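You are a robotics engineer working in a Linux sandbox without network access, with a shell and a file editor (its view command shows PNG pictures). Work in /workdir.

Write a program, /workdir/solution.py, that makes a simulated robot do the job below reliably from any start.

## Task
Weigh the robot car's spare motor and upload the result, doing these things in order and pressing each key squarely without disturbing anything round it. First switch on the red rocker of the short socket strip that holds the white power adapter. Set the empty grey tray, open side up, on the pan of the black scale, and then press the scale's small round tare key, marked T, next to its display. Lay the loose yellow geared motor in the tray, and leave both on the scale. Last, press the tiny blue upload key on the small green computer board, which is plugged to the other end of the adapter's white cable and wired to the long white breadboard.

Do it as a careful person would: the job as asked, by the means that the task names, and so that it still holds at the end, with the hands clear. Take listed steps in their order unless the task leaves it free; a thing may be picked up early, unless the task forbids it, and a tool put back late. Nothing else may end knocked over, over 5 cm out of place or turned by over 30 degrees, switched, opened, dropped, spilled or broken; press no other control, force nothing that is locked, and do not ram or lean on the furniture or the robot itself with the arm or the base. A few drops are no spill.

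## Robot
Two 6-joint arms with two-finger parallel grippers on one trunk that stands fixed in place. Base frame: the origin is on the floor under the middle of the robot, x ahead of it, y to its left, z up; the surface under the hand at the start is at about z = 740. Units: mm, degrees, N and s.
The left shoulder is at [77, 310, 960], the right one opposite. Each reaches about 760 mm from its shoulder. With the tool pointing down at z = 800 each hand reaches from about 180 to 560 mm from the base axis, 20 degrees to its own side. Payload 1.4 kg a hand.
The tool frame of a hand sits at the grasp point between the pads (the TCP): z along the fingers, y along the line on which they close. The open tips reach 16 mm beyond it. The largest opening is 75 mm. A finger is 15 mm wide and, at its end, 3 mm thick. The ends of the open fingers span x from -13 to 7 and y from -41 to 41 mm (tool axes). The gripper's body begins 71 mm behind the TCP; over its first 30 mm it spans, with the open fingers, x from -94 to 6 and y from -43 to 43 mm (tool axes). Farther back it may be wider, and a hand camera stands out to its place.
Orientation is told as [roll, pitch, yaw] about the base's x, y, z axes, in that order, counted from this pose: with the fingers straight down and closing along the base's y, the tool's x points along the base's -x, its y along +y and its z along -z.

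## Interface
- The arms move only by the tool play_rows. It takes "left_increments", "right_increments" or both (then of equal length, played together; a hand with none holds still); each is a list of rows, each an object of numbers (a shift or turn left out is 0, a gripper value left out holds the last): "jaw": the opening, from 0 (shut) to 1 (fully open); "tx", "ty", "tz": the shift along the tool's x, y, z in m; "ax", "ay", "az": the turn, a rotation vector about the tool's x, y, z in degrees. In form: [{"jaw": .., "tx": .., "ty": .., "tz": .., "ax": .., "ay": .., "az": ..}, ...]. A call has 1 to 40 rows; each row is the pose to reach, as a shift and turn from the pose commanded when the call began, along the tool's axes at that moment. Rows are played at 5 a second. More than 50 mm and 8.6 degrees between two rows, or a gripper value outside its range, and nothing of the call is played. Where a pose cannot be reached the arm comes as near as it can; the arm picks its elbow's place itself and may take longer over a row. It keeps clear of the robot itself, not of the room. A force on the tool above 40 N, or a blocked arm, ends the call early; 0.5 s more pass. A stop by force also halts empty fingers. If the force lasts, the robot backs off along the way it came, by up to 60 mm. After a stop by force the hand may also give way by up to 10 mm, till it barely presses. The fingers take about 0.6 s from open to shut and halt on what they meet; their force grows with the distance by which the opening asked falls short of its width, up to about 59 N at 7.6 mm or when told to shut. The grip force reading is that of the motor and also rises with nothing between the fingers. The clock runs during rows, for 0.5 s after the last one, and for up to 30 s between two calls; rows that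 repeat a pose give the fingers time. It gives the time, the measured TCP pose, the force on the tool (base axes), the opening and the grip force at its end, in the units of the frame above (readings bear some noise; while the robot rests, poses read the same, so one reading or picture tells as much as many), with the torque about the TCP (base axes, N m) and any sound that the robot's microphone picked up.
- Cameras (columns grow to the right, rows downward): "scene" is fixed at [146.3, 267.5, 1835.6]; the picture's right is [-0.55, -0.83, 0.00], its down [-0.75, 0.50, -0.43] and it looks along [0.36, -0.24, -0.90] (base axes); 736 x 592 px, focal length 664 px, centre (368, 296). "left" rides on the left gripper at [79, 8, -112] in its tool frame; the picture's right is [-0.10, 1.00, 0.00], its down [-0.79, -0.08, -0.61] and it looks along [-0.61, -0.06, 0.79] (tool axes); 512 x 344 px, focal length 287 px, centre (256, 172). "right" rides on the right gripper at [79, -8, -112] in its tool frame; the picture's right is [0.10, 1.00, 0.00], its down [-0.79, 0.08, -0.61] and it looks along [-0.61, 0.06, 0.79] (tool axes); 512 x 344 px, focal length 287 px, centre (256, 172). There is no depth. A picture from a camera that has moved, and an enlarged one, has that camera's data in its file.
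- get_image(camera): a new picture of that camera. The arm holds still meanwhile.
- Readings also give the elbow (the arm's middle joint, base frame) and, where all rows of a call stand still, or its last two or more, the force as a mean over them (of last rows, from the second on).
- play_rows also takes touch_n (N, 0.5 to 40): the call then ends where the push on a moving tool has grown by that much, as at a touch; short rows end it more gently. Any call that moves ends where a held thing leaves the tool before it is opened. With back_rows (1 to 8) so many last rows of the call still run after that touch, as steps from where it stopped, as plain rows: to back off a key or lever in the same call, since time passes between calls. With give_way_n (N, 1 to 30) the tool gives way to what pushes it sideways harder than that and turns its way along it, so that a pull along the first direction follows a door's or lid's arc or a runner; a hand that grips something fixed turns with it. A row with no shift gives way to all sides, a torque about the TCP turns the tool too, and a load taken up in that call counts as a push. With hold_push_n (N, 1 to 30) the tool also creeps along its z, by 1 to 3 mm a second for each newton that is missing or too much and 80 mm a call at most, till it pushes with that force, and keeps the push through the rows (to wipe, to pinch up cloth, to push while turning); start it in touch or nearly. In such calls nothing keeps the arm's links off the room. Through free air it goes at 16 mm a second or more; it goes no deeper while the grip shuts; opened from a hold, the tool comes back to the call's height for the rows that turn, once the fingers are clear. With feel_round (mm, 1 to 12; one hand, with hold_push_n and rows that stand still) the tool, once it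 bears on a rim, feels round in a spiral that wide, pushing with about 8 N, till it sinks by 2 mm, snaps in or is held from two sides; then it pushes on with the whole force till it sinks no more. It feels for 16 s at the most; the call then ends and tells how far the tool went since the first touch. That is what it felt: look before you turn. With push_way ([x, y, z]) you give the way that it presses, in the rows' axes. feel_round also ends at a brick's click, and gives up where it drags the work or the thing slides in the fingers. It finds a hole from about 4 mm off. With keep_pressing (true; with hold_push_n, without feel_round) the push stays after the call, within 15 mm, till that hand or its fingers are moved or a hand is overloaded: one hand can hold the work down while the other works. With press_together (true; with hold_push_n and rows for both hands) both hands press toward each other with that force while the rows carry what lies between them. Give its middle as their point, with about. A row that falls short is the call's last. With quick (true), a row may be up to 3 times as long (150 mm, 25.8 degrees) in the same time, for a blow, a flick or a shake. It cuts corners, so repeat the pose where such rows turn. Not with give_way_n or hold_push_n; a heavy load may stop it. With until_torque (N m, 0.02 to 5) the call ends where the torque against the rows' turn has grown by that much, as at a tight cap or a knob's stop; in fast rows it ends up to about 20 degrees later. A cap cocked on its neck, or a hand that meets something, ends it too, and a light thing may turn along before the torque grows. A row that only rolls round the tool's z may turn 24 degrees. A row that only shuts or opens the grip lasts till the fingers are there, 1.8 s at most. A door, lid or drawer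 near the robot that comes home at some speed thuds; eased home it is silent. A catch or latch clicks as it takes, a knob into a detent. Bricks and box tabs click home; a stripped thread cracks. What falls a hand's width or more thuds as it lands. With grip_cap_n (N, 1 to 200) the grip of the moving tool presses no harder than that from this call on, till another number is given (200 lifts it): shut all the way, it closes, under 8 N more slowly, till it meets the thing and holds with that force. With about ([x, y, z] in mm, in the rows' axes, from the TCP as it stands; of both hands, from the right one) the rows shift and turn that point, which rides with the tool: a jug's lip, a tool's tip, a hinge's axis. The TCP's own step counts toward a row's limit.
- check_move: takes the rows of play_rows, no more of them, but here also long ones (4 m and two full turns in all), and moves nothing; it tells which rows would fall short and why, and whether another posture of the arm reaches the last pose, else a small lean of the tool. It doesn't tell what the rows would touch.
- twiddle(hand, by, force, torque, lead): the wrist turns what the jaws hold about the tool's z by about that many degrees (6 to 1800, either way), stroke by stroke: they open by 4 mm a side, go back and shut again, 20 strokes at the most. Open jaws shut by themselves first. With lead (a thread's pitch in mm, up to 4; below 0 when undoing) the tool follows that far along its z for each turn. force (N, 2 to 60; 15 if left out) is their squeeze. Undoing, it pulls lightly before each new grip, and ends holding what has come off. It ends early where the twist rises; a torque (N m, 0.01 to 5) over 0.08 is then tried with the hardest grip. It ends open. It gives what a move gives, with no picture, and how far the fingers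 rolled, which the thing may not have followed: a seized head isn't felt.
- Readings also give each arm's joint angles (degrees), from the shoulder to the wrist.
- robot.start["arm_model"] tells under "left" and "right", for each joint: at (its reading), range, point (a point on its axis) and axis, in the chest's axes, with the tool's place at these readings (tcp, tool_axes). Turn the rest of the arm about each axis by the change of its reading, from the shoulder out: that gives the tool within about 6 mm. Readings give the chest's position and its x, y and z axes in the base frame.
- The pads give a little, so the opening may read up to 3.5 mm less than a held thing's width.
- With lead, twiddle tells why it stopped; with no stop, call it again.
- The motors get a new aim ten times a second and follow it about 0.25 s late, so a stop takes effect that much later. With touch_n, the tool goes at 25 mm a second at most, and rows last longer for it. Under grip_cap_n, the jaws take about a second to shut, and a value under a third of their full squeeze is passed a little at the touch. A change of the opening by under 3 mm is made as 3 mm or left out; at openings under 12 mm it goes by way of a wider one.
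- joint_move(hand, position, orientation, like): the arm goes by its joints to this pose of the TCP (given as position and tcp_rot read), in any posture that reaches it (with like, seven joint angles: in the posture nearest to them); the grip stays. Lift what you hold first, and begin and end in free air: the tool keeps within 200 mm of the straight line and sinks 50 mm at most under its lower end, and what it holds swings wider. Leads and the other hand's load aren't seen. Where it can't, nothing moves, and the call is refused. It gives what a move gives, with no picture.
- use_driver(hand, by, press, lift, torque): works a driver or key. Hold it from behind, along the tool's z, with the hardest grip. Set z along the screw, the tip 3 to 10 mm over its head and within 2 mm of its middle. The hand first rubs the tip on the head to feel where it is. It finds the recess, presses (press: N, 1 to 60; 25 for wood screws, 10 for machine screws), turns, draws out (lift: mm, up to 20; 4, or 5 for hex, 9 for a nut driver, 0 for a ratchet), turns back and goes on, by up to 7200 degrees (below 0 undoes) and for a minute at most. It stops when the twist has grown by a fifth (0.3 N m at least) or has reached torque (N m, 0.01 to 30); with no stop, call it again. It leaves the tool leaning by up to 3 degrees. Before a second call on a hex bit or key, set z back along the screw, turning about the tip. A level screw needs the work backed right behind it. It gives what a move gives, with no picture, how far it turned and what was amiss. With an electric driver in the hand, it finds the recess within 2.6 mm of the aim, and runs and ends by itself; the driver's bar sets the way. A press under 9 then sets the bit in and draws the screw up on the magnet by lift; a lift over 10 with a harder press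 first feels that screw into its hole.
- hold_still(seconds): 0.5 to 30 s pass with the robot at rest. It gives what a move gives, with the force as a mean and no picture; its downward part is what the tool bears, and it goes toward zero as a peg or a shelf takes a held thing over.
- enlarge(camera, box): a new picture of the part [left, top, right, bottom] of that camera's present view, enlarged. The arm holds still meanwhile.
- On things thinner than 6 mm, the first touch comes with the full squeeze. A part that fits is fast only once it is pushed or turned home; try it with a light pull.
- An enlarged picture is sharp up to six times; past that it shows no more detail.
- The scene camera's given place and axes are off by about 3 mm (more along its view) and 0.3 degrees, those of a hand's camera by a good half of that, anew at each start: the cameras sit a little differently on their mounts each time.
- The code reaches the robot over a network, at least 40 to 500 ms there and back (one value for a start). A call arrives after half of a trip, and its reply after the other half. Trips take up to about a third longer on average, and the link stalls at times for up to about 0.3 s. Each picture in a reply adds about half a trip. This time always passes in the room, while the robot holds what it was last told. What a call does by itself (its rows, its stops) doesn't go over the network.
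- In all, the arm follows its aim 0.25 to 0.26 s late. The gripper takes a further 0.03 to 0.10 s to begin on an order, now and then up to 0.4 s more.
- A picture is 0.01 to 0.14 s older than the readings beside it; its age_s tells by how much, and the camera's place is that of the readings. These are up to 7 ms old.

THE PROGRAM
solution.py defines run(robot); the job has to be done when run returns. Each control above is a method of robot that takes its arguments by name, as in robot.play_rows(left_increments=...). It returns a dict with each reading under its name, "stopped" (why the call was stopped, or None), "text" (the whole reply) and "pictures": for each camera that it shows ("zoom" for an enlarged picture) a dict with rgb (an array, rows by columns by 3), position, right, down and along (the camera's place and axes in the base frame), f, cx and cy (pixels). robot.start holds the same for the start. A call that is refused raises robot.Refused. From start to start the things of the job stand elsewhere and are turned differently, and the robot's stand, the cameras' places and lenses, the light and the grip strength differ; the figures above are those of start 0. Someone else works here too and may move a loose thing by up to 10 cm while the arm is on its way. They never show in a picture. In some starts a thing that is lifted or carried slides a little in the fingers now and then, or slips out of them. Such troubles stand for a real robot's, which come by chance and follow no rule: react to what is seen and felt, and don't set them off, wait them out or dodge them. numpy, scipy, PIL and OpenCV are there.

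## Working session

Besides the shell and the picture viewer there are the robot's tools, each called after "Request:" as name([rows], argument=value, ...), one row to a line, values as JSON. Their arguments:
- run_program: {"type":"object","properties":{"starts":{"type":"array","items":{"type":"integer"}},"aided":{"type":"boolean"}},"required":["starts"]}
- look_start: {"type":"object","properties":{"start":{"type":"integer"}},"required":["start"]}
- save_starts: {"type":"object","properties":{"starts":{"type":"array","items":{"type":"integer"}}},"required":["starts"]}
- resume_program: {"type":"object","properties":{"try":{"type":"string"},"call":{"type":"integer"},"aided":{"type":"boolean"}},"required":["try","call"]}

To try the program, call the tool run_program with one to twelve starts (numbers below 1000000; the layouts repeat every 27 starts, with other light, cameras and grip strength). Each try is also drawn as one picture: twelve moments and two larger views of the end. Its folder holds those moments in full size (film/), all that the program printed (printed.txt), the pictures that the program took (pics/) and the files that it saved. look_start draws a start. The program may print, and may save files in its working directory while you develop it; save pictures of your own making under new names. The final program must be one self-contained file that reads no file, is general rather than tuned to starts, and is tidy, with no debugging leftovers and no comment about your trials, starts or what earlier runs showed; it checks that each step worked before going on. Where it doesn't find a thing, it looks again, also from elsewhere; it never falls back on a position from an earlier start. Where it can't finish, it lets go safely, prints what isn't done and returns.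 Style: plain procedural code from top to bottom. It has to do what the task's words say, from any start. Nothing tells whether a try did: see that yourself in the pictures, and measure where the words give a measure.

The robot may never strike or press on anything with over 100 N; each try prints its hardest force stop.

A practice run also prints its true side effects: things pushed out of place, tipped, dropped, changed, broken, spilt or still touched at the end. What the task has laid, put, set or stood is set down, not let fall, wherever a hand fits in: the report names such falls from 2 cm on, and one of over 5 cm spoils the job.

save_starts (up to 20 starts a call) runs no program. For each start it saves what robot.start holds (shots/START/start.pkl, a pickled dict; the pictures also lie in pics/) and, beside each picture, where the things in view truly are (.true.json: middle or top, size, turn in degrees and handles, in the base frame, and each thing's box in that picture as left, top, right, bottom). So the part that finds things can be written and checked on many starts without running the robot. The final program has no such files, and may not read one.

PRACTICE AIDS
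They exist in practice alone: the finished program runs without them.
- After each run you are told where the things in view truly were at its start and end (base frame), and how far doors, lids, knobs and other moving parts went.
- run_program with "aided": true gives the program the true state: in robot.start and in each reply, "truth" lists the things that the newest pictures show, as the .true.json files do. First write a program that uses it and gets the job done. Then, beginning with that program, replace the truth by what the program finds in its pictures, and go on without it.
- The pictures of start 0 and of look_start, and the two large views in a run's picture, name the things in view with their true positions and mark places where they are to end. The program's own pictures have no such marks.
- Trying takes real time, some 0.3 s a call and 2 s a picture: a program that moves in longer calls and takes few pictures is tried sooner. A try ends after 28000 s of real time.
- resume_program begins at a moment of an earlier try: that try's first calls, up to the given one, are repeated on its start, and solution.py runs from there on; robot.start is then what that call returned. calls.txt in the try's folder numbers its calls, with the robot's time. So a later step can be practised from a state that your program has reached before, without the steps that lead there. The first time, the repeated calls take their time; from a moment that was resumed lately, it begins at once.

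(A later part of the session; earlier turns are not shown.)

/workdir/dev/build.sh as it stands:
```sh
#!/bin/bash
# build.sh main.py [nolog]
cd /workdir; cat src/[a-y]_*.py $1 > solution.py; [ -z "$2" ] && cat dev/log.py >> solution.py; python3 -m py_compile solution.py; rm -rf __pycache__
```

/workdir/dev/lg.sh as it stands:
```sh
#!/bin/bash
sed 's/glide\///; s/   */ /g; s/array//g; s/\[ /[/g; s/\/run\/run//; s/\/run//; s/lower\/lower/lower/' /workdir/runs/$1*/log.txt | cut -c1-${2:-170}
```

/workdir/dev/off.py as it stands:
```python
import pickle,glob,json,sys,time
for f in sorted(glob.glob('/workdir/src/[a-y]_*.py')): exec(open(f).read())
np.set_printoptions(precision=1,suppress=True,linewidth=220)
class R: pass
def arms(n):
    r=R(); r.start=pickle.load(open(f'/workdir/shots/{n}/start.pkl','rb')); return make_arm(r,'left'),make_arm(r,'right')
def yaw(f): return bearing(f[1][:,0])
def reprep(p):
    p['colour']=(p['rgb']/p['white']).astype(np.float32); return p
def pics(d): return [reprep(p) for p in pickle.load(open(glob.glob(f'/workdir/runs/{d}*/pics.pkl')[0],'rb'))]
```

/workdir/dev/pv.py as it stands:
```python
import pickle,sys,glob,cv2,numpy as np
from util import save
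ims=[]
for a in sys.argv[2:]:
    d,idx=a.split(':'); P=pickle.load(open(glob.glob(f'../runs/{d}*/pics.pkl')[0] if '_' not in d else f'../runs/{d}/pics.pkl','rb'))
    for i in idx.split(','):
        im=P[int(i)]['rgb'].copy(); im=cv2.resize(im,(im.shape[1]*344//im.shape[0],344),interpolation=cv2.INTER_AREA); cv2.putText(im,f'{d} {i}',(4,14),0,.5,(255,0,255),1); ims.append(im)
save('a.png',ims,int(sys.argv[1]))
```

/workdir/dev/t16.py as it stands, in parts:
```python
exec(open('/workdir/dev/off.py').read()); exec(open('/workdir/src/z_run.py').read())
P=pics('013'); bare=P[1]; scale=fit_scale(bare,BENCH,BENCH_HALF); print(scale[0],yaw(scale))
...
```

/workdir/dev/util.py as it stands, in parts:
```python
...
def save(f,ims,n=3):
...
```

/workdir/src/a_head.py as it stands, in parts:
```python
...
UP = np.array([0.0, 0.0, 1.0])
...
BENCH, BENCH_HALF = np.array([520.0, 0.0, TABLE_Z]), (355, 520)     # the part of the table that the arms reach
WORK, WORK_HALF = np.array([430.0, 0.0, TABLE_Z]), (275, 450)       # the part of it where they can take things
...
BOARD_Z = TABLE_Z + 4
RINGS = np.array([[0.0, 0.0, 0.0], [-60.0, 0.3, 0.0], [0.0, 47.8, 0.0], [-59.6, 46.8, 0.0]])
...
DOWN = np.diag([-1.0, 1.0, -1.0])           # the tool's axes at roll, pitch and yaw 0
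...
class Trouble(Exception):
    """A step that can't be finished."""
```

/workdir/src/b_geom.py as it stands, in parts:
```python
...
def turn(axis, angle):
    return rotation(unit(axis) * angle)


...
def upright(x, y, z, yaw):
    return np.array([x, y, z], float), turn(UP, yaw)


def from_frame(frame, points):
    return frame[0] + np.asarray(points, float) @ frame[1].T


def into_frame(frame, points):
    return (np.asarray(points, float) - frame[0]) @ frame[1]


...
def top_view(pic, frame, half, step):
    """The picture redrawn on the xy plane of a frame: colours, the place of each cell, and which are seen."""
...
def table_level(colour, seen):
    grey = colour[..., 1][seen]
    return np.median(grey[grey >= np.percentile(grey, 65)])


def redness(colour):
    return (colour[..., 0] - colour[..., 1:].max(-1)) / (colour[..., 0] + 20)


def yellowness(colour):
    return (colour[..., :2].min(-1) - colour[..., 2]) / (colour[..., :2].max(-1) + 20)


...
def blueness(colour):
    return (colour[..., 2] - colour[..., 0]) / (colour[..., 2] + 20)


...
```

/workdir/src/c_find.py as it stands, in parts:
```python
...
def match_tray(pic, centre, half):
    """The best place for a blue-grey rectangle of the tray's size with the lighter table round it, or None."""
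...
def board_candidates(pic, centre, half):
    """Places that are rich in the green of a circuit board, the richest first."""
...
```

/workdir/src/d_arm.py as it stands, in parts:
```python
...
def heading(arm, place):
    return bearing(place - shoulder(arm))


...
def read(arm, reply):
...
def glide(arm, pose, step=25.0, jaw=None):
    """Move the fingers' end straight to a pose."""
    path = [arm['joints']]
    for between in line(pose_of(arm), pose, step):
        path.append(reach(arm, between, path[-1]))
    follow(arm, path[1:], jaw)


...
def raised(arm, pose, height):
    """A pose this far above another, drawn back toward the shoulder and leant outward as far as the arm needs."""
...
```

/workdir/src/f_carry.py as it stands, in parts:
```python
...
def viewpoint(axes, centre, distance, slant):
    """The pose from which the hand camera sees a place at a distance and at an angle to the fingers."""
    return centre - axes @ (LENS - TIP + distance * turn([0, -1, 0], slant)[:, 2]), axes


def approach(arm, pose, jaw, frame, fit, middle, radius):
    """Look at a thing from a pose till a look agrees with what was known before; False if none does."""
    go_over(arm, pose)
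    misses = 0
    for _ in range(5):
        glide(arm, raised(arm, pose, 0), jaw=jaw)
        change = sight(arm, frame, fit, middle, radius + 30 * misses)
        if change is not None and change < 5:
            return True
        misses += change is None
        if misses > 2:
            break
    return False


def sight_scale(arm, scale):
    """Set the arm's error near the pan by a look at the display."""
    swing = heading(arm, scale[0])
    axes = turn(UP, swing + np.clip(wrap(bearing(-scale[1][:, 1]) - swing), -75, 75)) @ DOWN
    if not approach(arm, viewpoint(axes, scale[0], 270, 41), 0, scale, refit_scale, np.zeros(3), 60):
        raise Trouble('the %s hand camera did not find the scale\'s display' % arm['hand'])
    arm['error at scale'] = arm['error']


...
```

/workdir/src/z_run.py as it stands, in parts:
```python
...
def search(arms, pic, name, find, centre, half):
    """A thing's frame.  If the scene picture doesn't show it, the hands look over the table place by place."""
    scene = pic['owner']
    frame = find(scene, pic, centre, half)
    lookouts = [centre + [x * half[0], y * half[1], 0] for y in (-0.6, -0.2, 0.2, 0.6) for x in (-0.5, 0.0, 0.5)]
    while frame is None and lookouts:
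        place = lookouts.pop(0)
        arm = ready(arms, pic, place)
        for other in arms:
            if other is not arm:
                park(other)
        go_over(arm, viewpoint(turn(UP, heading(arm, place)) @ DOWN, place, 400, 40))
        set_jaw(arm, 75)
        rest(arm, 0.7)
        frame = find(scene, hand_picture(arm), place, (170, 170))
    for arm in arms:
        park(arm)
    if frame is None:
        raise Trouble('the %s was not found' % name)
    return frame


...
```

Request:
run_program(starts=[9,1,2], aided=true)

```text
start 9: the program ran to its end; ended at 304 s after 230 calls; force stops 0; side effects: none; picture: runs/014_start9/film.png
truly, at the start (base frame, mm): short socket rail switch middle [619.0, 235.0, 784.0], turned to -12.0 degrees (shut -12.0, open 12.0); grey recycling tray middle [313.0, 39.0, 751.0], turned 142.0 degrees; kitchen scale pan top [540.0, -52.0, 758.0], turned 0.0 degrees; kitchen scale tare button middle [595.0, -156.0, 759.0], slid to -0.0 (shut 0.0, open 2.0); geared motor middle [310.0, -224.0, 751.0], turned -113.0 degrees; grey recycling tray floor top [313.0, 39.0, 742.0], turned 142.0 degrees; marker pen middle [430.0, -340.0, 749.0], turned -70.0 degrees; kitchen scale middle [540.0, -70.0, 749.0], turned 0.0 degrees
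truly, at the end (base frame, mm): short socket rail switch middle [621.0, 235.0, 784.0], turned to 12.0 degrees (shut -12.0, open 12.0); grey recycling tray middle [313.0, 39.0, 751.0], turned 142.0 degrees; kitchen scale pan top [540.0, -52.0, 758.0], turned 0.0 degrees; kitchen scale tare button middle [595.0, -156.0, 759.0], slid to -0.0 (shut 0.0, open 2.0); geared motor middle [310.0, -224.0, 751.0], turned -113.0 degrees; grey recycling tray floor top [313.0, 39.0, 742.0], turned 142.0 degrees; pliers middle [427.0, -520.0, 748.0], turned -98.0 degrees; marker pen middle [430.0, -340.0, 749.0], turned -70.0 degrees; insulating tape middle [490.0, -690.0, 749.0], turned -90.0 degrees; empty tape core middle [435.0, -755.0, 749.0], turned -90.0 degrees
truly, parts that move: short socket rail switch turns from -12 (shut) to 12 (open) degrees: -12 at the start, -12 to 12 on the way, 12 at the end; kitchen scale tare button slides from 0 (shut) to 2 (open) mm: -0 at the start, -0 to -0 on the way, -0 at the end
Trouble: the right hand camera did not find the scale's display
Trouble: the right hand camera did not find the scale's display
Trouble: the right hand camera did not find the scale's display
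Trouble: the right hand camera did not find the scale's display
Trouble: the right hand camera did not find the scale's display
Trouble: the right hand camera did not find the scale's display
Trouble: the right hand camera did not find the scale's display
Trouble: the right hand camera did not find the scale's display
Trouble: the right hand camera did not find the scale's display
Trouble: the right hand camera did not find the scale's display
Trouble: the right hand camera did not find the scale's display
Trouble: the right hand camera did not find the scale's display
Trouble: the right hand camera did not find the scale's display
Trouble: the right hand camera did not find the scale's display
Trouble: the right hand camera did not find the scale's display
Not done: set the tray on the pan; tare the scale; lay the motor in the tray; press the upload key

start 1: the program ran to its end; ended at 260 s after 230 calls; force stops 0; side effects: none; picture: runs/014_start1/film.png
truly, at the start (base frame, mm): short socket rail switch middle [619.0, 235.0, 784.0], turned to -12.0 degrees (shut -12.0, open 12.0); grey recycling tray middle [339.0, 14.0, 751.0], turned 79.0 degrees; kitchen scale pan top [540.0, -52.0, 758.0], turned 0.0 degrees; kitchen scale tare button middle [595.0, -156.0, 759.0], slid to -0.0 (shut 0.0, open 2.0); geared motor middle [301.0, -195.0, 751.0], turned -19.0 degrees; grey recycling tray floor top [339.0, 14.0, 742.0], turned 79.0 degrees; kitchen scale middle [540.0, -70.0, 749.0], turned 0.0 degrees; marker pen middle [430.0, -340.0, 749.0], turned -70.0 degrees
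truly, at the end (base frame, mm): short socket rail switch middle [621.0, 235.0, 784.0], turned to 12.0 degrees (shut -12.0, open 12.0); grey recycling tray middle [339.0, 14.0, 751.0], turned 79.0 degrees; kitchen scale pan top [540.0, -52.0, 758.0], turned 0.0 degrees; kitchen scale tare button middle [595.0, -156.0, 759.0], slid to -0.0 (shut 0.0, open 2.0); geared motor middle [301.0, -195.0, 751.0], turned -19.0 degrees; grey recycling tray floor top [339.0, 14.0, 742.0], turned 79.0 degrees; pliers middle [427.0, -520.0, 748.0], turned -98.0 degrees; marker pen middle [430.0, -340.0, 749.0], turned -70.0 degrees; insulating tape middle [490.0, -690.0, 749.0], turned -90.0 degrees; empty tape core middle [435.0, -755.0, 749.0], turned -90.0 degrees
truly, parts that move: short socket rail switch turns from -12 (shut) to 12 (open) degrees: -12 at the start, -12 to 12 on the way, 12 at the end; kitchen scale tare button slides from 0 (shut) to 2 (open) mm: -0 at the start, -0 to -0 on the way, -0 at the end
Trouble: the right hand camera did not find the scale's display
Trouble: the right hand camera did not find the scale's display
Trouble: the right hand camera did not find the scale's display
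Trouble: the right hand camera did not find the scale's display
Trouble: the right hand camera did not find the scale's display
Trouble: the right hand camera did not find the scale's display
Trouble: the right hand camera did not find the scale's display
Trouble: the right hand camera did not find the scale's display
Trouble: the right hand camera did not find the scale's display
Trouble: the right hand camera did not find the scale's display
Trouble: the right hand camera did not find the scale's display
Trouble: the right hand camera did not find the scale's display
Trouble: the right hand camera did not find the scale's display
Trouble: the right hand camera did not find the scale's display
Trouble: the right hand camera did not find the scale's display
Not done: set the tray on the pan; tare the scale; lay the motor in the tray; press the upload key

start 2: the program ran to its end; ended at 260 s after 229 calls; force stops 0; side effects: none; picture: runs/014_start2/film.png
truly, at the start (base frame, mm): short socket rail switch middle [619.0, 235.0, 784.0], turned to -12.0 degrees (shut -12.0, open 12.0); grey recycling tray middle [336.0, 25.0, 751.0], turned 74.0 degrees; kitchen scale pan top [540.0, -52.0, 758.0], turned 0.0 degrees; kitchen scale tare button middle [595.0, -156.0, 759.0], slid to -0.0 (shut 0.0, open 2.0); geared motor middle [295.0, -215.0, 751.0], turned -160.0 degrees; grey recycling tray floor top [336.0, 25.0, 742.0], turned 74.0 degrees; marker pen middle [430.0, -340.0, 749.0], turned -70.0 degrees; kitchen scale middle [540.0, -70.0, 749.0], turned 0.0 degrees
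truly, at the end (base frame, mm): short socket rail switch middle [621.0, 235.0, 784.0], turned to 12.0 degrees (shut -12.0, open 12.0); grey recycling tray middle [336.0, 25.0, 751.0], turned 74.0 degrees; kitchen scale pan top [540.0, -52.0, 758.0], turned 0.0 degrees; kitchen scale tare button middle [595.0, -156.0, 759.0], slid to -0.0 (shut 0.0, open 2.0); geared motor middle [295.0, -215.0, 751.0], turned -160.0 degrees; grey recycling tray floor top [336.0, 25.0, 742.0], turned 74.0 degrees; pliers middle [427.0, -520.0, 748.0], turned -98.0 degrees; marker pen middle [430.0, -340.0, 749.0], turned -70.0 degrees; insulating tape middle [490.0, -690.0, 749.0], turned -90.0 degrees; empty tape core middle [435.0, -755.0, 749.0], turned -90.0 degrees
truly, parts that move: short socket rail switch turns from -12 (shut) to 12 (open) degrees: -12 at the start, -12 to 12 on the way, 12 at the end; kitchen scale tare button slides from 0 (shut) to 2 (open) mm: -0 at the start, -0 to -0 on the way, -0 at the end
Trouble: the right hand camera did not find the scale's display
Trouble: the right hand camera did not find the scale's display
Trouble: the right hand camera did not find the scale's display
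Trouble: the right hand camera did not find the scale's display
Trouble: the right hand camera did not find the scale's display
Trouble: the right hand camera did not find the scale's display
Trouble: the right hand camera did not find the scale's display
Trouble: the right hand camera did not find the scale's display
Trouble: the right hand camera did not find the scale's display
Trouble: the right hand camera did not find the scale's display
Trouble: the right hand camera did not find the scale's display
Trouble: the right hand camera did not find the scale's display
Trouble: the right hand camera did not find the scale's display
Trouble: the right hand camera did not find the scale's display
Trouble: the right hand camera did not find the scale's display
Not done: set the tray on the pan; tare the scale; lay the motor in the tray; press the upload key
```

```bash
cd /workdir; dev/lg.sh 014_start1 | awk '/TIP right/{f=1} f' | head -16; cd dev; python3 pv.py 3 014_start1:10,11,12 014_start9:10,11,12
```

```text
 TIP right [3.6 -0.9 11.6]
41.1 r withdraw/go_over 7 [344.5 -222.9 914.9] lead [0.12 -0.7 -0.29 0.08 0.21 0.19] F [-1. -1. -2.6] o 44.9 
42.6 r travel [492.7 -83. 912.8] [21. 51.8 42.6 82.4 89.7 80.2] lead [0.18 0.02 -0.49 -0.21 -0.13 0.33] 
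44.4 r approach/sight_scale 6 [493.3 -80.5 832.7] lead [0.17 0.59 0.09 -0.3 0.22 0.26] F [-2.9 -1.1 0.7] o 0.0 
 pic 9
 sight None error [0. 0. 0. 0. 0. 0.] tip rel [-51.1 83.8 74.7]
46.8 r approach/sight_scale 1 [496.5 -80.1 832.2] lead [0. 0.32 -0.71 0.43 -0.1 -0.21] F [4.4 1.8 0.3] o 0.0 
 pic 10
 sight None error [0. 0. 0. 0. 0. 0.] tip rel [-48.2 84.2 74. ]
49.2 r approach/sight_scale 1 [495. -80.3 834.1] lead [0.09 0.35 -0.34 0.15 0.06 -0.22] F [-1.4 -1. -0.5] o 0.0 
 pic 11
 sight None error [0. 0. 0. 0. 0. 0.] tip rel [-49.4 83.8 76.1]
TROUBLE the right hand camera did not find the scale's display
52.6 r withdraw/park 6 [485.1 -86.5 913.5] lead [-0.03 -0.63 -0.61 0.57 -0.3 -0.23] F [0.6 0.6 -0.8] o 0.0 
54.1 r travel [274.3 -451.9 993.9] [-29.7 6.5 91.9 81.2 90.6 -29.2] lead [-0.39 -0.61 -0.72 1.67 -0.61 -0.89] 
STEP 10000
```

View /workdir/dev/a.png

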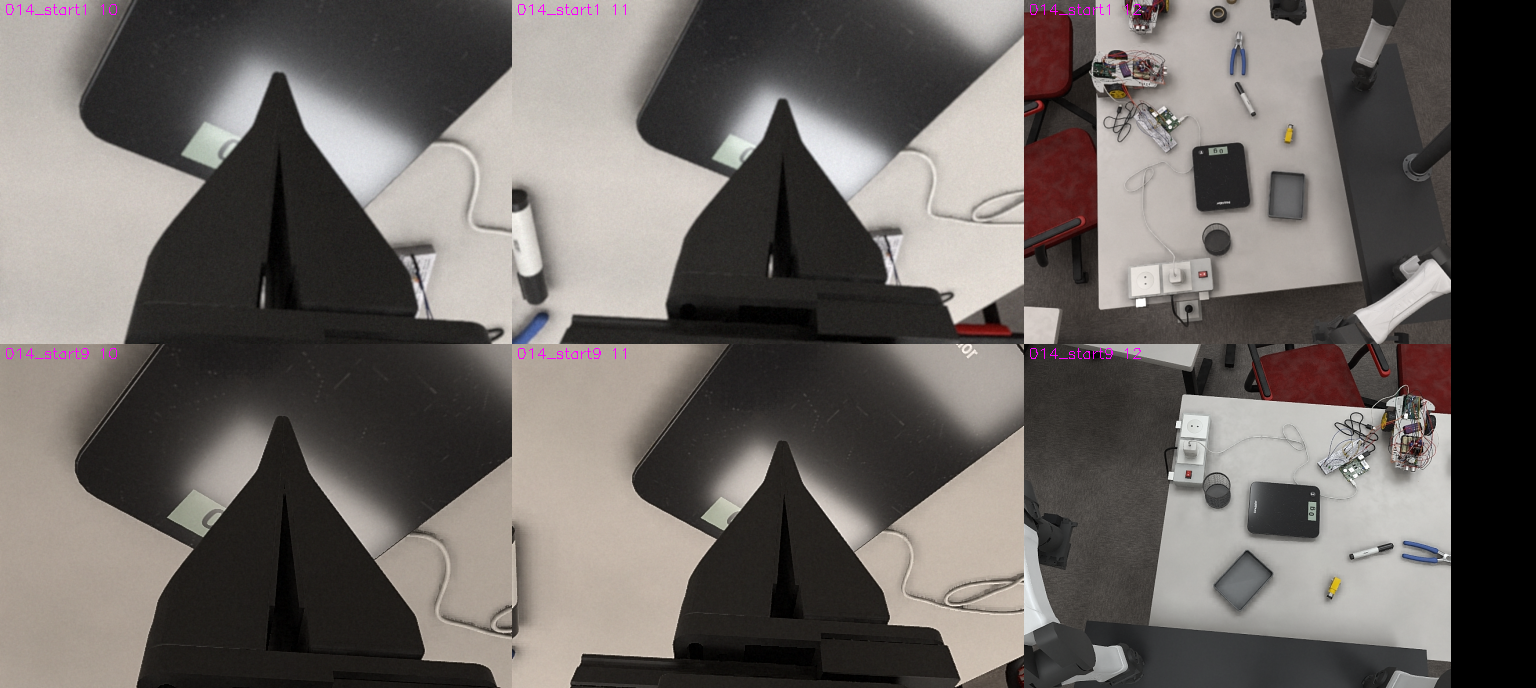

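```bash
cd /workdir; cat > dev/ed.py <<'EOF'
def sub(path, old, new, count=1):
    path='/workdir/src/'+path if '/' not in path else path
    s=open(path).read(); assert old in s, (path, old); open(path,'w').write(s.replace(old,new,count))
def cut(path, a, b, new):
    path='/workdir/src/'+path if '/' not in path else path
    s=open(path).read(); i=s.index(a); j=s.index(b,i) if b else len(s); open(path,'w').write(s[:i]+new+s[j:])
EOF
python3 - <<'EOF'
exec(open('/workdir/dev/ed.py').read())
cut('f_carry.py','    swing = heading(arm, scale[0])','        raise Trouble(\'the %s hand camera did not','''    axes = turn(UP, heading(arm, scale[0]) + 70) @ DOWN
    if not approach(arm, viewpoint(axes, scale[0], 215, 18), 0, scale, refit_scale, np.zeros(3), 55):
''')
sub('f_carry.py','glide(arm, raised(arm, pose, 0), jaw=jaw)','glide(arm, raised(arm, pose, 25 * misses), jaw=jaw)')
sub('z_run.py','place, 400, 40))','place, 340, 22))')
EOF
dev/build.sh src/z_run.py
```

```text
(no output)
```

Request:
run_program(starts=[1,2], aided=true)

```text
start 1: the program ran to its end; ended at 373 s after 288 calls; force stops 0; side effects: none; picture: runs/015_start1/film.png
truly, at the start (base frame, mm): short socket rail switch middle [619.0, 235.0, 784.0], turned to -12.0 degrees (shut -12.0, open 12.0); grey recycling tray middle [339.0, 14.0, 751.0], turned 79.0 degrees; kitchen scale pan top [540.0, -52.0, 758.0], turned 0.0 degrees; kitchen scale tare button middle [595.0, -156.0, 759.0], slid to -0.0 (shut 0.0, open 2.0); geared motor middle [301.0, -195.0, 751.0], turned -19.0 degrees; grey recycling tray floor top [339.0, 14.0, 742.0], turned 79.0 degrees; kitchen scale middle [540.0, -70.0, 749.0], turned 0.0 degrees; marker pen middle [430.0, -340.0, 749.0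], turned -70.0 degrees
truly, at the end (base frame, mm): short socket rail switch middle [621.0, 235.0, 784.0], turned to 12.0 degrees (shut -12.0, open 12.0); grey recycling tray middle [339.0, 14.0, 751.0], turned 79.0 degrees; kitchen scale pan top [540.0, -52.0, 758.0], turned 0.0 degrees; kitchen scale tare button middle [595.0, -156.0, 759.0], slid to -0.0 (shut 0.0, open 2.0); geared motor middle [301.0, -195.0, 751.0], turned -19.0 degrees; grey recycling tray floor top [339.0, 14.0, 742.0], turned 79.0 degrees; pliers middle [427.0, -520.0, 748.0], turned -98.0 degrees; marker pen middle [430.0, -340.0, 749.0], turned -70.0 degrees; insulating tape middle [490.0, -690.0, 749.0], turned -90.0 degrees; empty tape core middle [435.0, -755.0, 749.0], turned -90.0 degrees
truly, parts that move: short socket rail switch turns from -12 (shut) to 12 (open) degrees: -12 at the start, -12 to 12 on the way, 12 at the end; kitchen scale tare button slides from 0 (shut) to 2 (open) mm: -0 at the start, -0 to -0 on the way, -0 at the end
Trouble: the tray is not where it was seen
Trouble: the tray is not where it was seen
Trouble: the tray is not where it was seen
Trouble: the tray is not where it was seen
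Trouble: the tray is not where it was seen
Trouble: the tray is not where it was seen
Trouble: the tray is not where it was seen
Trouble: the tray is not where it was seen
Trouble: the tray is not where it was seen
Trouble: the tray is not where it was seen
Trouble: the tray is not where it was seen
Trouble: the tray is not where it was seen
Trouble: the tray is not where it was seen
Trouble: the tray is not where it was seen
Trouble: the tray is not where it was seen
Not done: set the tray on the pan; tare the scale; lay the motor in the tray; press the upload key

start 2: the program ran to its end; ended at 221 s after 180 calls; force stops 0; side effects: none; picture: runs/015_start2/film.png
truly, at the start (base frame, mm): short socket rail switch middle [619.0, 235.0, 784.0], turned to -12.0 degrees (shut -12.0, open 12.0); grey recycling tray middle [336.0, 25.0, 751.0], turned 74.0 degrees; kitchen scale pan top [540.0, -52.0, 758.0], turned 0.0 degrees; kitchen scale tare button middle [595.0, -156.0, 759.0], slid to -0.0 (shut 0.0, open 2.0); geared motor middle [295.0, -215.0, 751.0], turned -160.0 degrees; grey recycling tray floor top [336.0, 25.0, 742.0], turned 74.0 degrees; marker pen middle [430.0, -340.0, 749.0], turned -70.0 degrees; kitchen scale middle [540.0, -70.0, 749.0], turned 0.0 degrees
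truly, at the end (base frame, mm): short socket rail switch middle [621.0, 235.0, 784.0], turned to 12.0 degrees (shut -12.0, open 12.0); grey recycling tray middle [542.0, -59.0, 769.0], turned -1.0 degrees; kitchen scale pan top [540.0, -52.0, 758.0], turned 0.0 degrees; kitchen scale tare button middle [595.0, -156.0, 759.0], slid to -0.0 (shut 0.0, open 2.0); geared motor middle [534.0, -62.0, 773.0], turned -135.0 degrees; grey recycling tray floor top [542.0, -59.0, 760.0], turned -1.0 degrees; upload button middle [702.0, -319.0, 751.0], slid to -0.0 (shut 0.0, open 1.0); pliers middle [427.0, -520.0, 748.0], turned -98.0 degrees; marker pen middle [430.0, -340.0, 749.0], turned -70.0 degrees; insulating tape middle [490.0, -690.0, 749.0], turned -90.0 degrees; empty tape core middle [435.0, -755.0, 749.0], turned -90.0 degrees
truly, parts that move: short socket rail switch turns from -12 (shut) to 12 (open) degrees: -12 at the start, -12 to 12 on the way, 12 at the end; kitchen scale tare button slides from 0 (shut) to 2 (open) mm: -0 at the start, -0 to 2 on the way, -0 at the end; upload button slides from 0 (shut) to 1 (open) mm: -0 at the start, -0 to 1 on the way, -0 at the end
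The motor is weighed and the result uploaded.
```

```bash
cd /workdir; dev/lg.sh 015_start1 | awk '/FOUND tray/{f=1} f' | grep -E 'pic|sight|plan|FOUND|TROUB' | grep -v approach | head -18; dev/lg.sh 015_start2 | grep -E 'pic|LOWERED|STEP' | tr '\n' ' '
```

```text
 FOUND tray [342.5 7.5 740. ] 80
 FOUND motor [304.7 -202.8 740. ] 72
 pic 8
 pic 9
 sight 4.9 error [-4.1 2.6 -0.6 0.7 -5.8 -1.2] tip rel [-23.4 9. 79.9]
 plan [342.5 7.5 740. ] 80 ('hold', ([73.5, 0. , 6. ]), 'y', ([1., -0., 0.]), 'z', ([-0. , -0.2, -1. ]), 'goal', ([544.4, -60.2, 758. ]), '-180', 'spin 100') 0.9s
 pic 10
 sight None error [-4.1 2.6 -0.6 0.7 -5.8 -1.2] tip rel [-58.5 62.8 112.6]
 pic 11
 sight None error [-4.1 2.6 -0.6 0.7 -5.8 -1.2] tip rel [-58.8 61.7 133.8]
 pic 12
 sight None error [-4.1 2.6 -0.6 0.7 -5.8 -1.2] tip rel [-58.1 61.7 163.7]
TROUBLE the tray is not where it was seen
 scenepic 13
 FOUND scale [544.5 -164.2 758. ] 0
 FOUND tray [342.5 7.5 740. ] 80
 FOUND motor [304.9 -202.8 740. ] 73
 pic 14
STEP 00000  scenepic 0  scenepic 1  pic 2  pic 3  pic 4  LOWERED True [1.2 0. 0.6]  pic 5  pic 6 STEP 10000  scenepic 7  pic 8  pic 9  pic 10  LOWERED True [0.3 -0.2 2.6]  pic 11  LOWERED True [-0.1 -0.8 9.4]  pic 12 STEP 10000  scenepic 13  pic 14  pic 15  LOWERED True [-2.4 -0.5 1.5]  pic 16  scenepic 17 STEP 11100  scenepic 18  pic 19  pic 20  LOWERED True [-0.9 -0.9 1.2]  pic 21  LOWERED True [0.8 -0.1 0.4]  pic 22 STEP 11100  scenepic 23  scenepic 24  scenepic 25  scenepic 26  scenepic 27  scenepic 28  scenepic 29  scenepic 30  pic 31  pic 32  pic 33  pic 34  pic 35  pic 36  LOWERED True [-2.5 0.1 1.9]  pic 37 
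```

```bash
cd /workdir/dev; python3 pv.py 3 015_start1:10,11,12 015_start2:11,12,22,26,27,30,34,36,37; cd ..;  dev/lg.sh 015_start2 | awk '/FOUND computer/{f=1} f' | grep -v pic;  dev/lg.sh 015_start2 | awk '/plan/{f=1} f' | head -36 | grep -v pic
```

```text
 FOUND computer board [696. -323. 744.] -54
179.2 r travel [678.6 -311.5 917.4] [3.7 55.3 42.9 50.5 91.9 -85. ] lead [-0.51 0.4 -0.02 -0.6 0.11 -0.52] 
181.5 r aim_at/upload 7 [705.9 -320.3 824.5] lead [-0.29 0.69 0.15 -0.91 0.15 -0.49] F [2.2 -0.5 -0.4] o 0.0 
 sight 1.5 error [1.3 -1.9 -1.5 0.9 0.1 0.5] tip rel [10.3 4. 80.2]
185.1 r aim_at/upload 3 [705.8 -319. 802.1] lead [0.27 0.43 0.54 -0.41 0.46 -0.22] F [7.3 0.5 0.3] o 0.0 
186.7 r aim_at/upload 5 [704.8 -317.4 787.3] lead [0.28 1.04 -0.04 -0.12 0.71 0.36] F [0.7 -1.3 2. ] o 0.0 
 sight None error [1.3 -1.9 -1.5 0.9 0.1 0.5] tip rel [8.7 5.7 43.2]
190.4 r aim_at/upload 3 [694.1 -317.5 819.4] lead [0.25 -1.3 1.42 -0.2 0.63 0.35] F [8.3 -0.3 -0.2] o 0.0 
 sight 3.6 error [1.1 -5.5 -2. 0.9 -0.1 0.1] tip rel [-2.1 2. 74.7]
193.9 r aim_at/upload 3 [705.3 -318.1 802.8] lead [0.21 0.68 0.1 -0.71 0.43 -0.1 ] F [-4.2 -0.7 1. ] o 0.0 
195.5 r aim_at/upload 5 [706.7 -317.5 788.9] lead [0.05 0.78 0.62 -0.59 -0.08 0.09] F [0.9 -0.2 2. ] o 0.0 
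 sight None error [1.1 -5.5 -2. 0.9 -0.1 0.1] tip rel [10.8 5.5 44.7]
199.0 r aim_at/upload 3 [703.8 -317.9 814.5] lead [-0.03 -1.29 -0.19 0.26 0.15 -0.18] F [-2. -0.1 -2.3] o 0.0 
 sight 1.0 error [0.5 -5.2 -2.7 1.6 -0.4 0.2] tip rel [7.5 5.1 70.4]
202.4 r aim_at/upload 2 [705.6 -318.2 803.5] lead [0.18 0.99 0.3 -0.26 0.38 -0.17] F [-1.3 -0.5 2.5] o 0.0 
204.0 r aim_at/upload 5 [701.3 -318.4 779.6] lead [0.19 0.48 0.42 -0.83 0.34 -0.28] F [-5.5 -0.3 -0.4] o 0.0 
 sight 2.0 error [1.2 -5. -0.8 0.6 0.2 0.2] tip rel [6.1 4.8 37.5]
 lower to [704.8 -318. 755.9] tilt 30 q [3.8 70.1 45.4 34.1 94.4 -85.9]
207.0 r creep/lower 2 [0.2 0.3 21.8] lead [0.16 0.67 0.39 -0.58 0.35 -0.3 ] F [-7.9 -1.6 2.3] o 0.0 
208.0 r creep/lower 2 [0.9 -0.2 18.2] lead [0.21 0.91 0.36 -0.55 0.44 -0.24] F [-1.2 -0.2 2. ] o 0.0 
209.1 r creep/lower 2 [0.1 0.5 10.9] lead [0.17 0.89 0.2 -0.4 0.17 -0.11] F [-4.5 -0.9 1.2] o 0.0 
210.2 r creep/lower 2 [-2.2 0. 4. ] lead [0.14 0.87 -0.2 -0.23 0.07 -0.15] F [-13.9 -1.8 3.3] o 0.0 
211.2 r creep/lower 2 [-2.5 0.1 1.9] lead [0.15 0.89 0.06 -0.75 0.27 -0.07] F [-0.4 0.3 1.2] o 0.0 heard: click
 LOWERED True [-2.5 0.1 1.9]
212.5 r push/press/upload/next_step 2 [-2.8 0.2 0.4] lead [-0.01 1.41 0.52 0.59 -0.72 0.04] F [-13.7 -1. 3.9] o 0.0 
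213.5 r push/press/upload/next_step 2 [-1. -1. 0.8] lead [0.14 0.49 0.39 -0.41 -0.15 0.07] F [-7.6 0. 1.8] o 0.0 heard: click
215.6 r press/upload 7 [-3.1 -0.5 25.4] lead [0.06 -1.07 -0.87 0.73 -0.25 0. ] F [-0.7 0.1 -3. ] o 0.0 
217.2 r withdraw/park 5 [-3.5 -0.4 59.8] lead [0.04 -0.86 -1.12 0.77 -0.25 -0.01] F [-6.6 -1.5 -2.5] o 0.0 
219.4 r withdraw/park 7 [-13.5 -1.3 161.8] lead [0.19 -1.26 0.09 0.15 0.08 -0.06] F [13.3 0.4 0.4] o 0.0 
220.8 r travel [271.8 -456.5 999.5] [-30.6 5.4 91.6 83.1 90.5 -30.9] lead [-0.14 -0.31 0.35 -0.1 -0.5 0.16] 
 plan [337.5 25. 740. ] 72 ('hold', ([-73.5, 0. , 6. ]), 'y', ([-1., 0., 0.]), 'z', ([0., 0., -1.]), 'goal', ([542.1, -52.6, 758. ]), '0', 'spin -72') 0.8s
49.7 r withdraw/go_over 6 [512.4 -159.8 914.5] lead [0.23 -0.31 -1. 0.78 0.21 0.37] F [7.7 3.7 1.6] o 0.0 
51.0 r travel [363.7 -38.1 911.1] [46.5 25.4 85.8 68.9 89.4 -115.1] lead [0.11 -0.6 -0.02 0.21 -0.13 -0.26] 
52.6 r approach/move_tray 4 [361.9 -36.8 863.2] lead [-0.03 0.7 0.08 0.01 -0.18 -0.38] F [-1. -0.5 2. ] o 29.9 
 sight 4.9 error [6.2 -3.4 0.3 -0.8 0.4 -2.1] tip rel [29.2 -62. 124.9]
56.9 r grip/move_tray 9 [314.4 -45.4 789.9] lead [0.25 0.54 0.46 -0.43 0.47 0.25] F [0.8 -0.4 2.1] o 29.9 
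58.4 r grip/move_tray 4 [313.6 -45. 773.1] lead [0.16 0.49 0.44 -0.49 0.58 0.22] F [0.4 -1.2 2.2] o 29.9 
 lower to [314.8 -44.9 746. ] tilt 0 q [52.5 28.8 116. 34.5 89.7 -111.7]
59.4 r creep/lower 2 [-0.2 -0.1 21.3] lead [0.14 0.72 0.19 -0.16 0.49 0.2 ] F [2.4 1.9 1. ] o 29.9 
60.4 r creep/lower 2 [-0.7 -0.8 14.5] lead [0.13 0.67 0.18 -0.15 0.47 0.19] F [1.8 1. 1.8] o 29.9 
61.4 r creep/lower 2 [-0.4 -0.7 9.3] lead [0.17 0.64 0.3 -0.24 0.53 0.24] F [0.9 -0.2 2.6] o 29.9 
62.4 r creep/lower 2 [-0.9 -0.3 5.9] lead [0.05 0.53 0.45 -0.46 0.31 0.11] F [1.3 -0.3 2.2] o 29.9 
63.5 r creep/lower 2 [-0.4 -0.1 3.3] lead [0.09 0.43 0.56 -0.52 0.43 0.16] F [1.8 -0.2 1.9] o 29.9 
64.5 r creep/lower 2 [-0.3 -0.2 3. ] lead [0.14 0.94 0.5 -0.76 0.53 0.2 ] F [0.3 0.7 5. ] o 29.9 
65.5 r creep/lower 2 [-0.2 -0.2 2.8] lead [0.1 1.23 0.54 -1.1 0.46 0.17] F [-0.3 -1.3 6.5] o 29.9 
66.5 r creep/lower 2 [-0.2 0. 2.8] lead [0.08 1.53 0.65 -1.55 0.46 0.15] F [-0.2 -0.5 6.8] o 29.9 
67.6 r creep/lower 2 [0.3 -0.2 2.6] lead [0.11 1.82 0.69 -1.85 0.4 0.18] F [-1.7 -0.8 7.7] o 29.9 
 LOWERED True [0.3 -0.2 2.6]
68.5 r grip/move_tray/next_step/nex 1 [0.5 -0.3 3. ] lead [0.15 0.55 0.48 -0.46 0.47 0.21] F [0.3 -0.1 3.3] o 29.9 
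69.8 r set_jaw/grip/move_tray/next_ 2 [2.8 2. 3.5] lead [-0.04 0.61 0.29 0.51 -0.05 0.14] F [0.4 0.2 2.2] o 2.1 
71.8 r carry/move_tray 7 [-2.5 -3.5 32.4] lead [-0.17 -0.9 -0.9 0.64 -0.37 -0.17] F [-0.1 0.5 -2.5] o 2.1 
72.8 r carry/move_tray 2 [0. 0.5 37.5] lead [-0.11 -0.9 -0.38 -0.12 -0.16 -0.06] F [-1.7 -1.3 -2.6] o 2.1 
75.9 r carry/move_tray/next_step 12 [51.1 -12.9 33.1] lead [-0.26 0.61 -0.91 0.34 -0.03 0.31] F [-5.6 -4.8 1.1] o 2.1 
78.9 r carry/move_tray/next_step 12 [150.5 -7.2 36.3] lead [-0.26 0.75 -1.06 0.47 0.14 0.41] F [-6.1 -4.2 0.7] o 2.1 
80.0 r carry/move_tray/next_step 2 [154.1 -7.4 36.2] lead [-0.22 0.43 -0.38 -0.02 0.41 0.75] F [-5.7 -4.9 -1.6] o 2.1 
 lower to [468.6 -52.8 764. ] tilt 0 q [35.4 62.5 51.6 65.9 89. -55. ]
81.0 r creep/lower 2 [-1. -0.9 11.1] lead [-0.16 0.43 0.37 -0.42 0.4 0.2 ] F [-3.2 -1.7 2. ] o 2.1 
82.0 r creep/lower 2 [-0.3 -0.9 9.8] lead [-0.18 0.93 0.29 -0.64 -0.05 0.19] F [-1.8 -1.1 2.8] o 2.1 
83.0 r creep/lower 2 [-0.4 -0.7 9.6] lead [-0.2 1.14 0.65 -1.27 -0.31 0.16] F [-1.3 -0.5 2.9] o 2.1 
84.0 r creep/lower 2 [-0.1 -0.8 9.4] lead [-0.17 1.27 1.08 -1.96 -0.4 0.1 ] F [2.9 2.7 4.2] o 2.1 
 LOWERED True [-0.1 -0.8 9.4]
85.2 r set_down/move_tray/next_step 2 [0.1 -1.7 9.5] lead [-0.2 0.52 0.18 -0.32 0.04 0.07] F [2.3 1.4 2.1] o 2.1 
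86.4 r set_jaw/set_down/move_tray/n 2 [-0. -1.7 9.5] lead [-0.23 0.45 0.28 -0.42 -0.04 0.03] F [-1.7 -1.6 2. ] o 8.6 
```

View /workdir/dev/a.png

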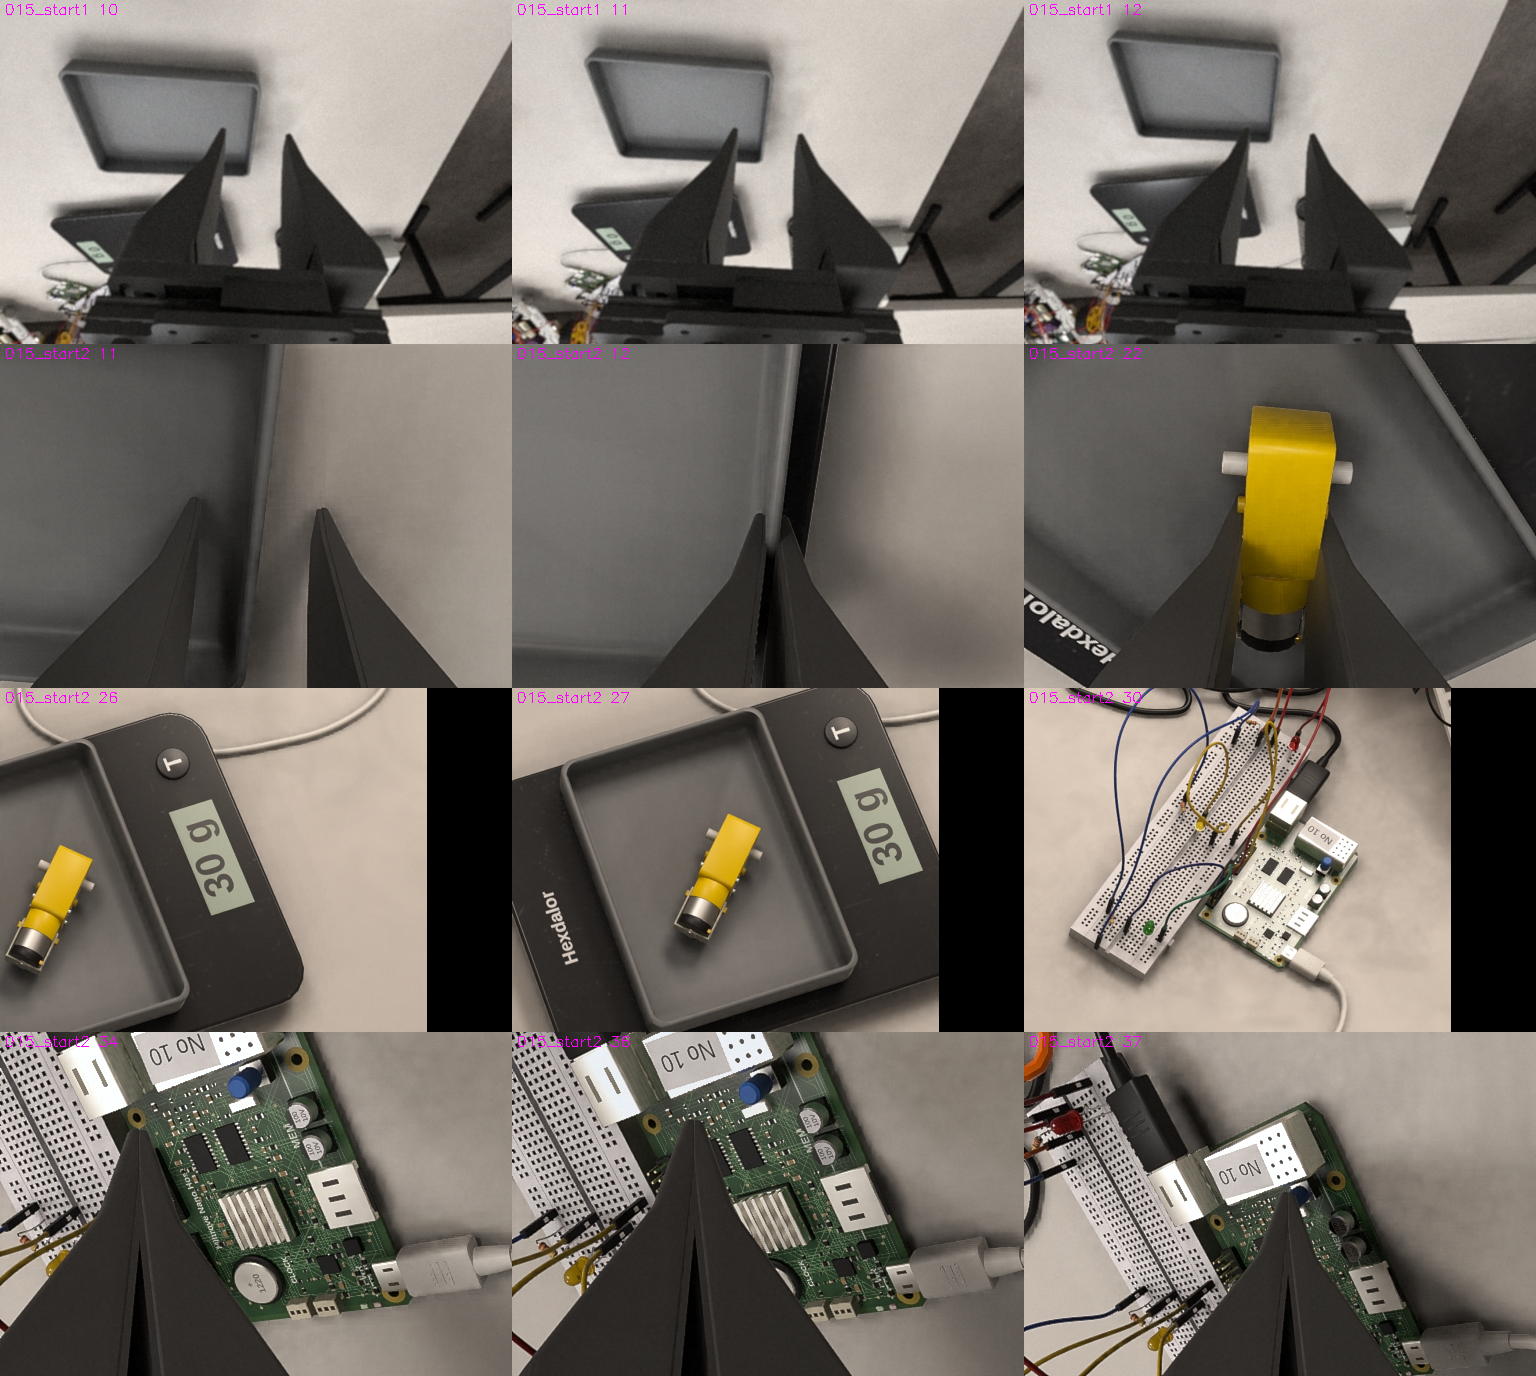

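```bash
cd /workdir/dev; cat > t17.py <<'EOF'
exec(open('/workdir/dev/off.py').read())
from util import save
P=pics('015_start1'); ims=[]
for i in (10,11,12):
    p=P[i]; fr=p['frame']; rough=match_tray(p,fr[0],(150,150))
    c,pl,seen=top_view(p,upright(*fr[0]+12*UP,0),150,2.5); g=c[...,1]/table_level(c,seen)
    print(p['white']*100, rough, 'grey',g[50:70,50:70].mean(),'blue',blueness(c)[50:70,50:70].mean(), 'table',c[5:15,50:70].mean((0,1)))
P=pics('015_start2')
for i in (10,):
    p=P[i]; fr=p['frame']; c,pl,seen=top_view(p,upright(*fr[0]+12*UP,0),150,2.5); g=c[...,1]/table_level(c,seen)
    print(p['white']*100,'grey',g[50:70,50:70].mean(),'blue',blueness(c)[50:70,50:70].mean())
for d,i in (('015_start1',7),('015_start2',7),('013',13)):
    p=pics(d)[i]; fr=match_tray(p,WORK,WORK_HALF); c,pl,seen=top_view(p,upright(*fr[0]+12*UP,0),150,2.5); g=c[...,1]/table_level(c,seen)
    print(d,'grey',g[50:70,50:70].mean(),'blue',blueness(c)[50:70,50:70].mean())
p=P[23]
print(np.array(board_candidates(p,BENCH,BENCH_HALF)))
for i in (32,34,36):
    p=P[i]; near=from_frame(p['frame'],RINGS.mean(0)); step=.2
    colour, places, seen = top_view(p, upright(*near[:2], BOARD_Z, 0), 55, step)
    radius = np.hypot(*np.mgrid[-20:21, -20:21]) * step
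    band, rest = (radius > 1.5) & (radius < 2.5), (radius < 0.9) | ((radius > 3.2) & (radius < 4))
    gold = np.clip(yellowness(colour) / 0.35, 0, 1) * (redness(colour) > -0.03) * seen
    score = cv2.filter2D(gold, -1, band / band.sum() - rest / rest.sum())
    cells = np.argwhere((score == ndimage.maximum_filter(score, 21)) & (score > 0.2))
    print(i,[(into_frame(p['frame'],places[tuple(c)])[:2],round(score[tuple(c)]*100)) for c in cells])
    ims.append((colour*np.where(seen,1,.4)[...,None]).clip(0,255).astype(np.uint8))
save('a.png',ims,3)
EOF
python3 t17.py
```

```text
[103.  100.   96.5] (array([350. , -47.5, 740. ]), array([[-1. , -0.2,  0. ],
       [ 0.2, -1. ,  0. ],
       [ 0. ,  0. ,  1. ]])) grey 0.6625795 blue 0.06468912 table [192.7 191.8 191.7]
[103.  100.   96.5] (array([347.5, -45. , 740. ]), array([[-1. , -0.2,  0. ],
       [ 0.2, -1. ,  0. ],
       [ 0. ,  0. ,  1. ]])) grey 0.6663002 blue 0.064601704 table [194.  192.8 192.8]
[103.  100.   96.5] (array([347.5, -47.5, 740. ]), array([[-1. , -0.2,  0. ],
       [ 0.2, -1. ,  0. ],
       [ 0. ,  0. ,  1. ]])) grey 0.6624318 blue 0.06394139 table [181.7 180.8 180.6]
[106.2 100.   93.8] grey 0.6660731 blue 0.060705833
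015_start1 grey 0.61839795 blue 0.052462045
015_start2 grey 0.65061325 blue 0.041234598
013 grey 0.6406331 blue 0.05363861
[[ 543. -160.  748.]
 [ 553.  -76.  748.]
 [ 875. -394.  748.]
 [ 819. -476.  748.]
 [ 723. -274.  748.]]
32 [(array([-62.4,   1.7]), 56), (array([-2.5,  1.6]), 80)]
34 [(array([-58.6,  -0.6]), 57), (array([ 0.7, -1.2]), 82)]
36 [(array([-59.6,  -0.6]), 57), (array([-60.3,  15.8]), 22), (array([-0.2, -1.3]), 79), (array([-0.4, 46.7]), 36)]
```

View /workdir/dev/a.png

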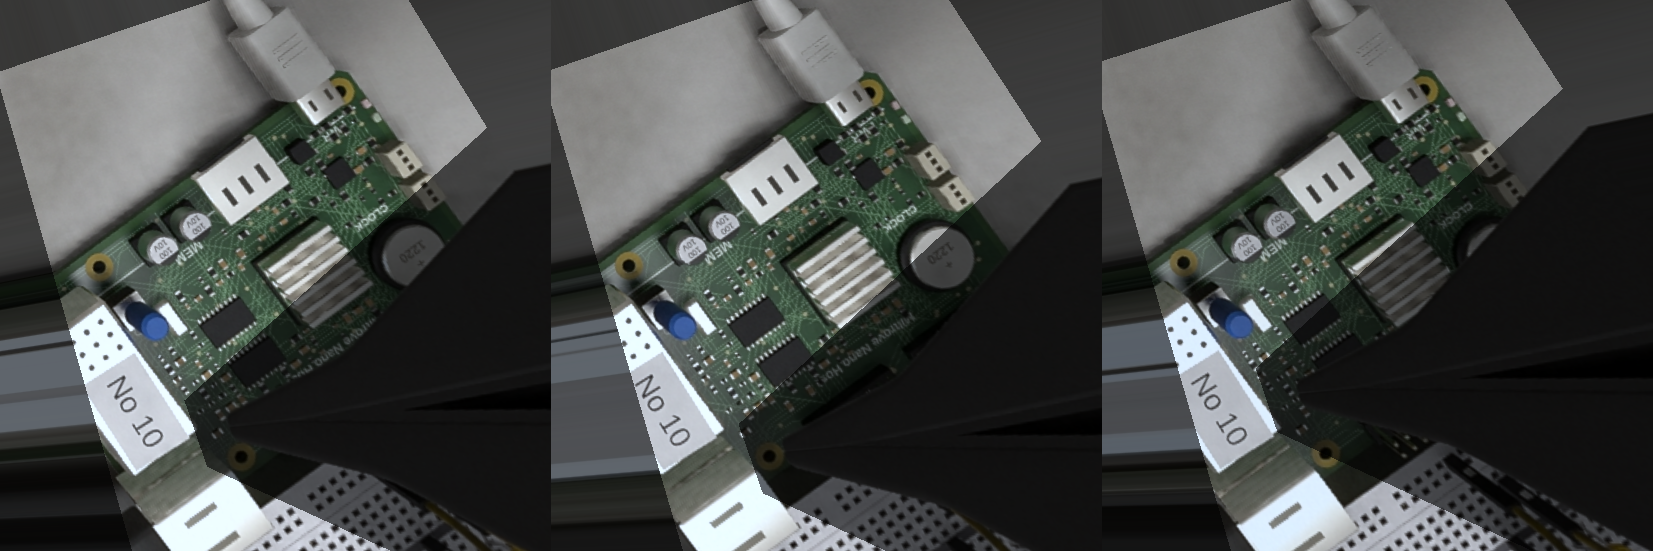

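```bash
cd /workdir/dev; cat > t18.py <<'EOF'
exec(open('/workdir/dev/off.py').read())
from util import save
P=pics('015_start1'); ims=[]
for i in (10,12):
    p=P[i]; fr=p['frame']
    c,pl,seen=top_view(p,upright(*fr[0]+12*UP,0),150,.75)
    ims.append((c*np.where(seen,1,.4)[...,None]).clip(0,255).astype(np.uint8))
    print(p['position'],p['along']*100,p['right']*100,p['f'],p['cx'],p['cy'],p['pose'][0],p['pose'][1]*100)
save('a.png',ims,3)
EOF
python3 t18.py; cd ..; dev/lg.sh 015_start1 | awk '/plan/{f=1} f' | head -7
```

```text
[185.3  81.9 957.9] [ 75.8  -7.9 -64.8] [ 8.4 99.6 -2.3] 286.8 256.0 172.0 [284.   70.3 852.6] [[-96.3  17.8  20.4]
 [ 17.3  98.4  -4. ]
 [-20.8  -0.3 -97.8]]
[ 185.6   80.1 1008.8] [ 76.   -7.4 -64.6] [ 7.7 99.7 -2.3] 286.8 256.0 172.0 [284.4  69.2 903.7] [[-96.3  17.1  20.6]
 [ 16.7  98.5  -3.8]
 [-21.   -0.2 -97.8]]
 plan [342.5 7.5 740. ] 80 ('hold', ([73.5, 0. , 6. ]), 'y', ([1., -0., 0.]), 'z', ([-0. , -0.2, -1. ]), 'goal', ([544.4, -60.2, 758. ]), '-180', 'spin 100') 0.9s
46.6 r withdraw/go_over 5 [509.9 -159.5 915.8] lead [0.17 -0.68 -0.03 0. 0.13 0.25] F [9.2 4. 0.9] o 0.0 
48.2 r travel [283.5 70.1 912.8] [55.2 41.6 59.5 77.4 96.1 63.2] lead [0.03 0.3 -1.04 0.92 0.41 0.55] 
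49.6 r approach/move_tray 4 [284.1 70.3 852.7] lead [0. 0.42 0.83 -0.77 0.3 0.22] F [0.7 1.6 2. ] o 30.0 
 pic 10
 sight None error [-4.1 2.6 -0.6 0.7 -5.8 -1.2] tip rel [-58.5 62.8 112.6]
52.4 r approach/move_tray 2 [283.7 69.1 873.7] lead [-0.1 -1.16 -0.18 -0.07 -0.18 -0.43] F [-0.8 -0.2 -3.4] o 30.0 
```

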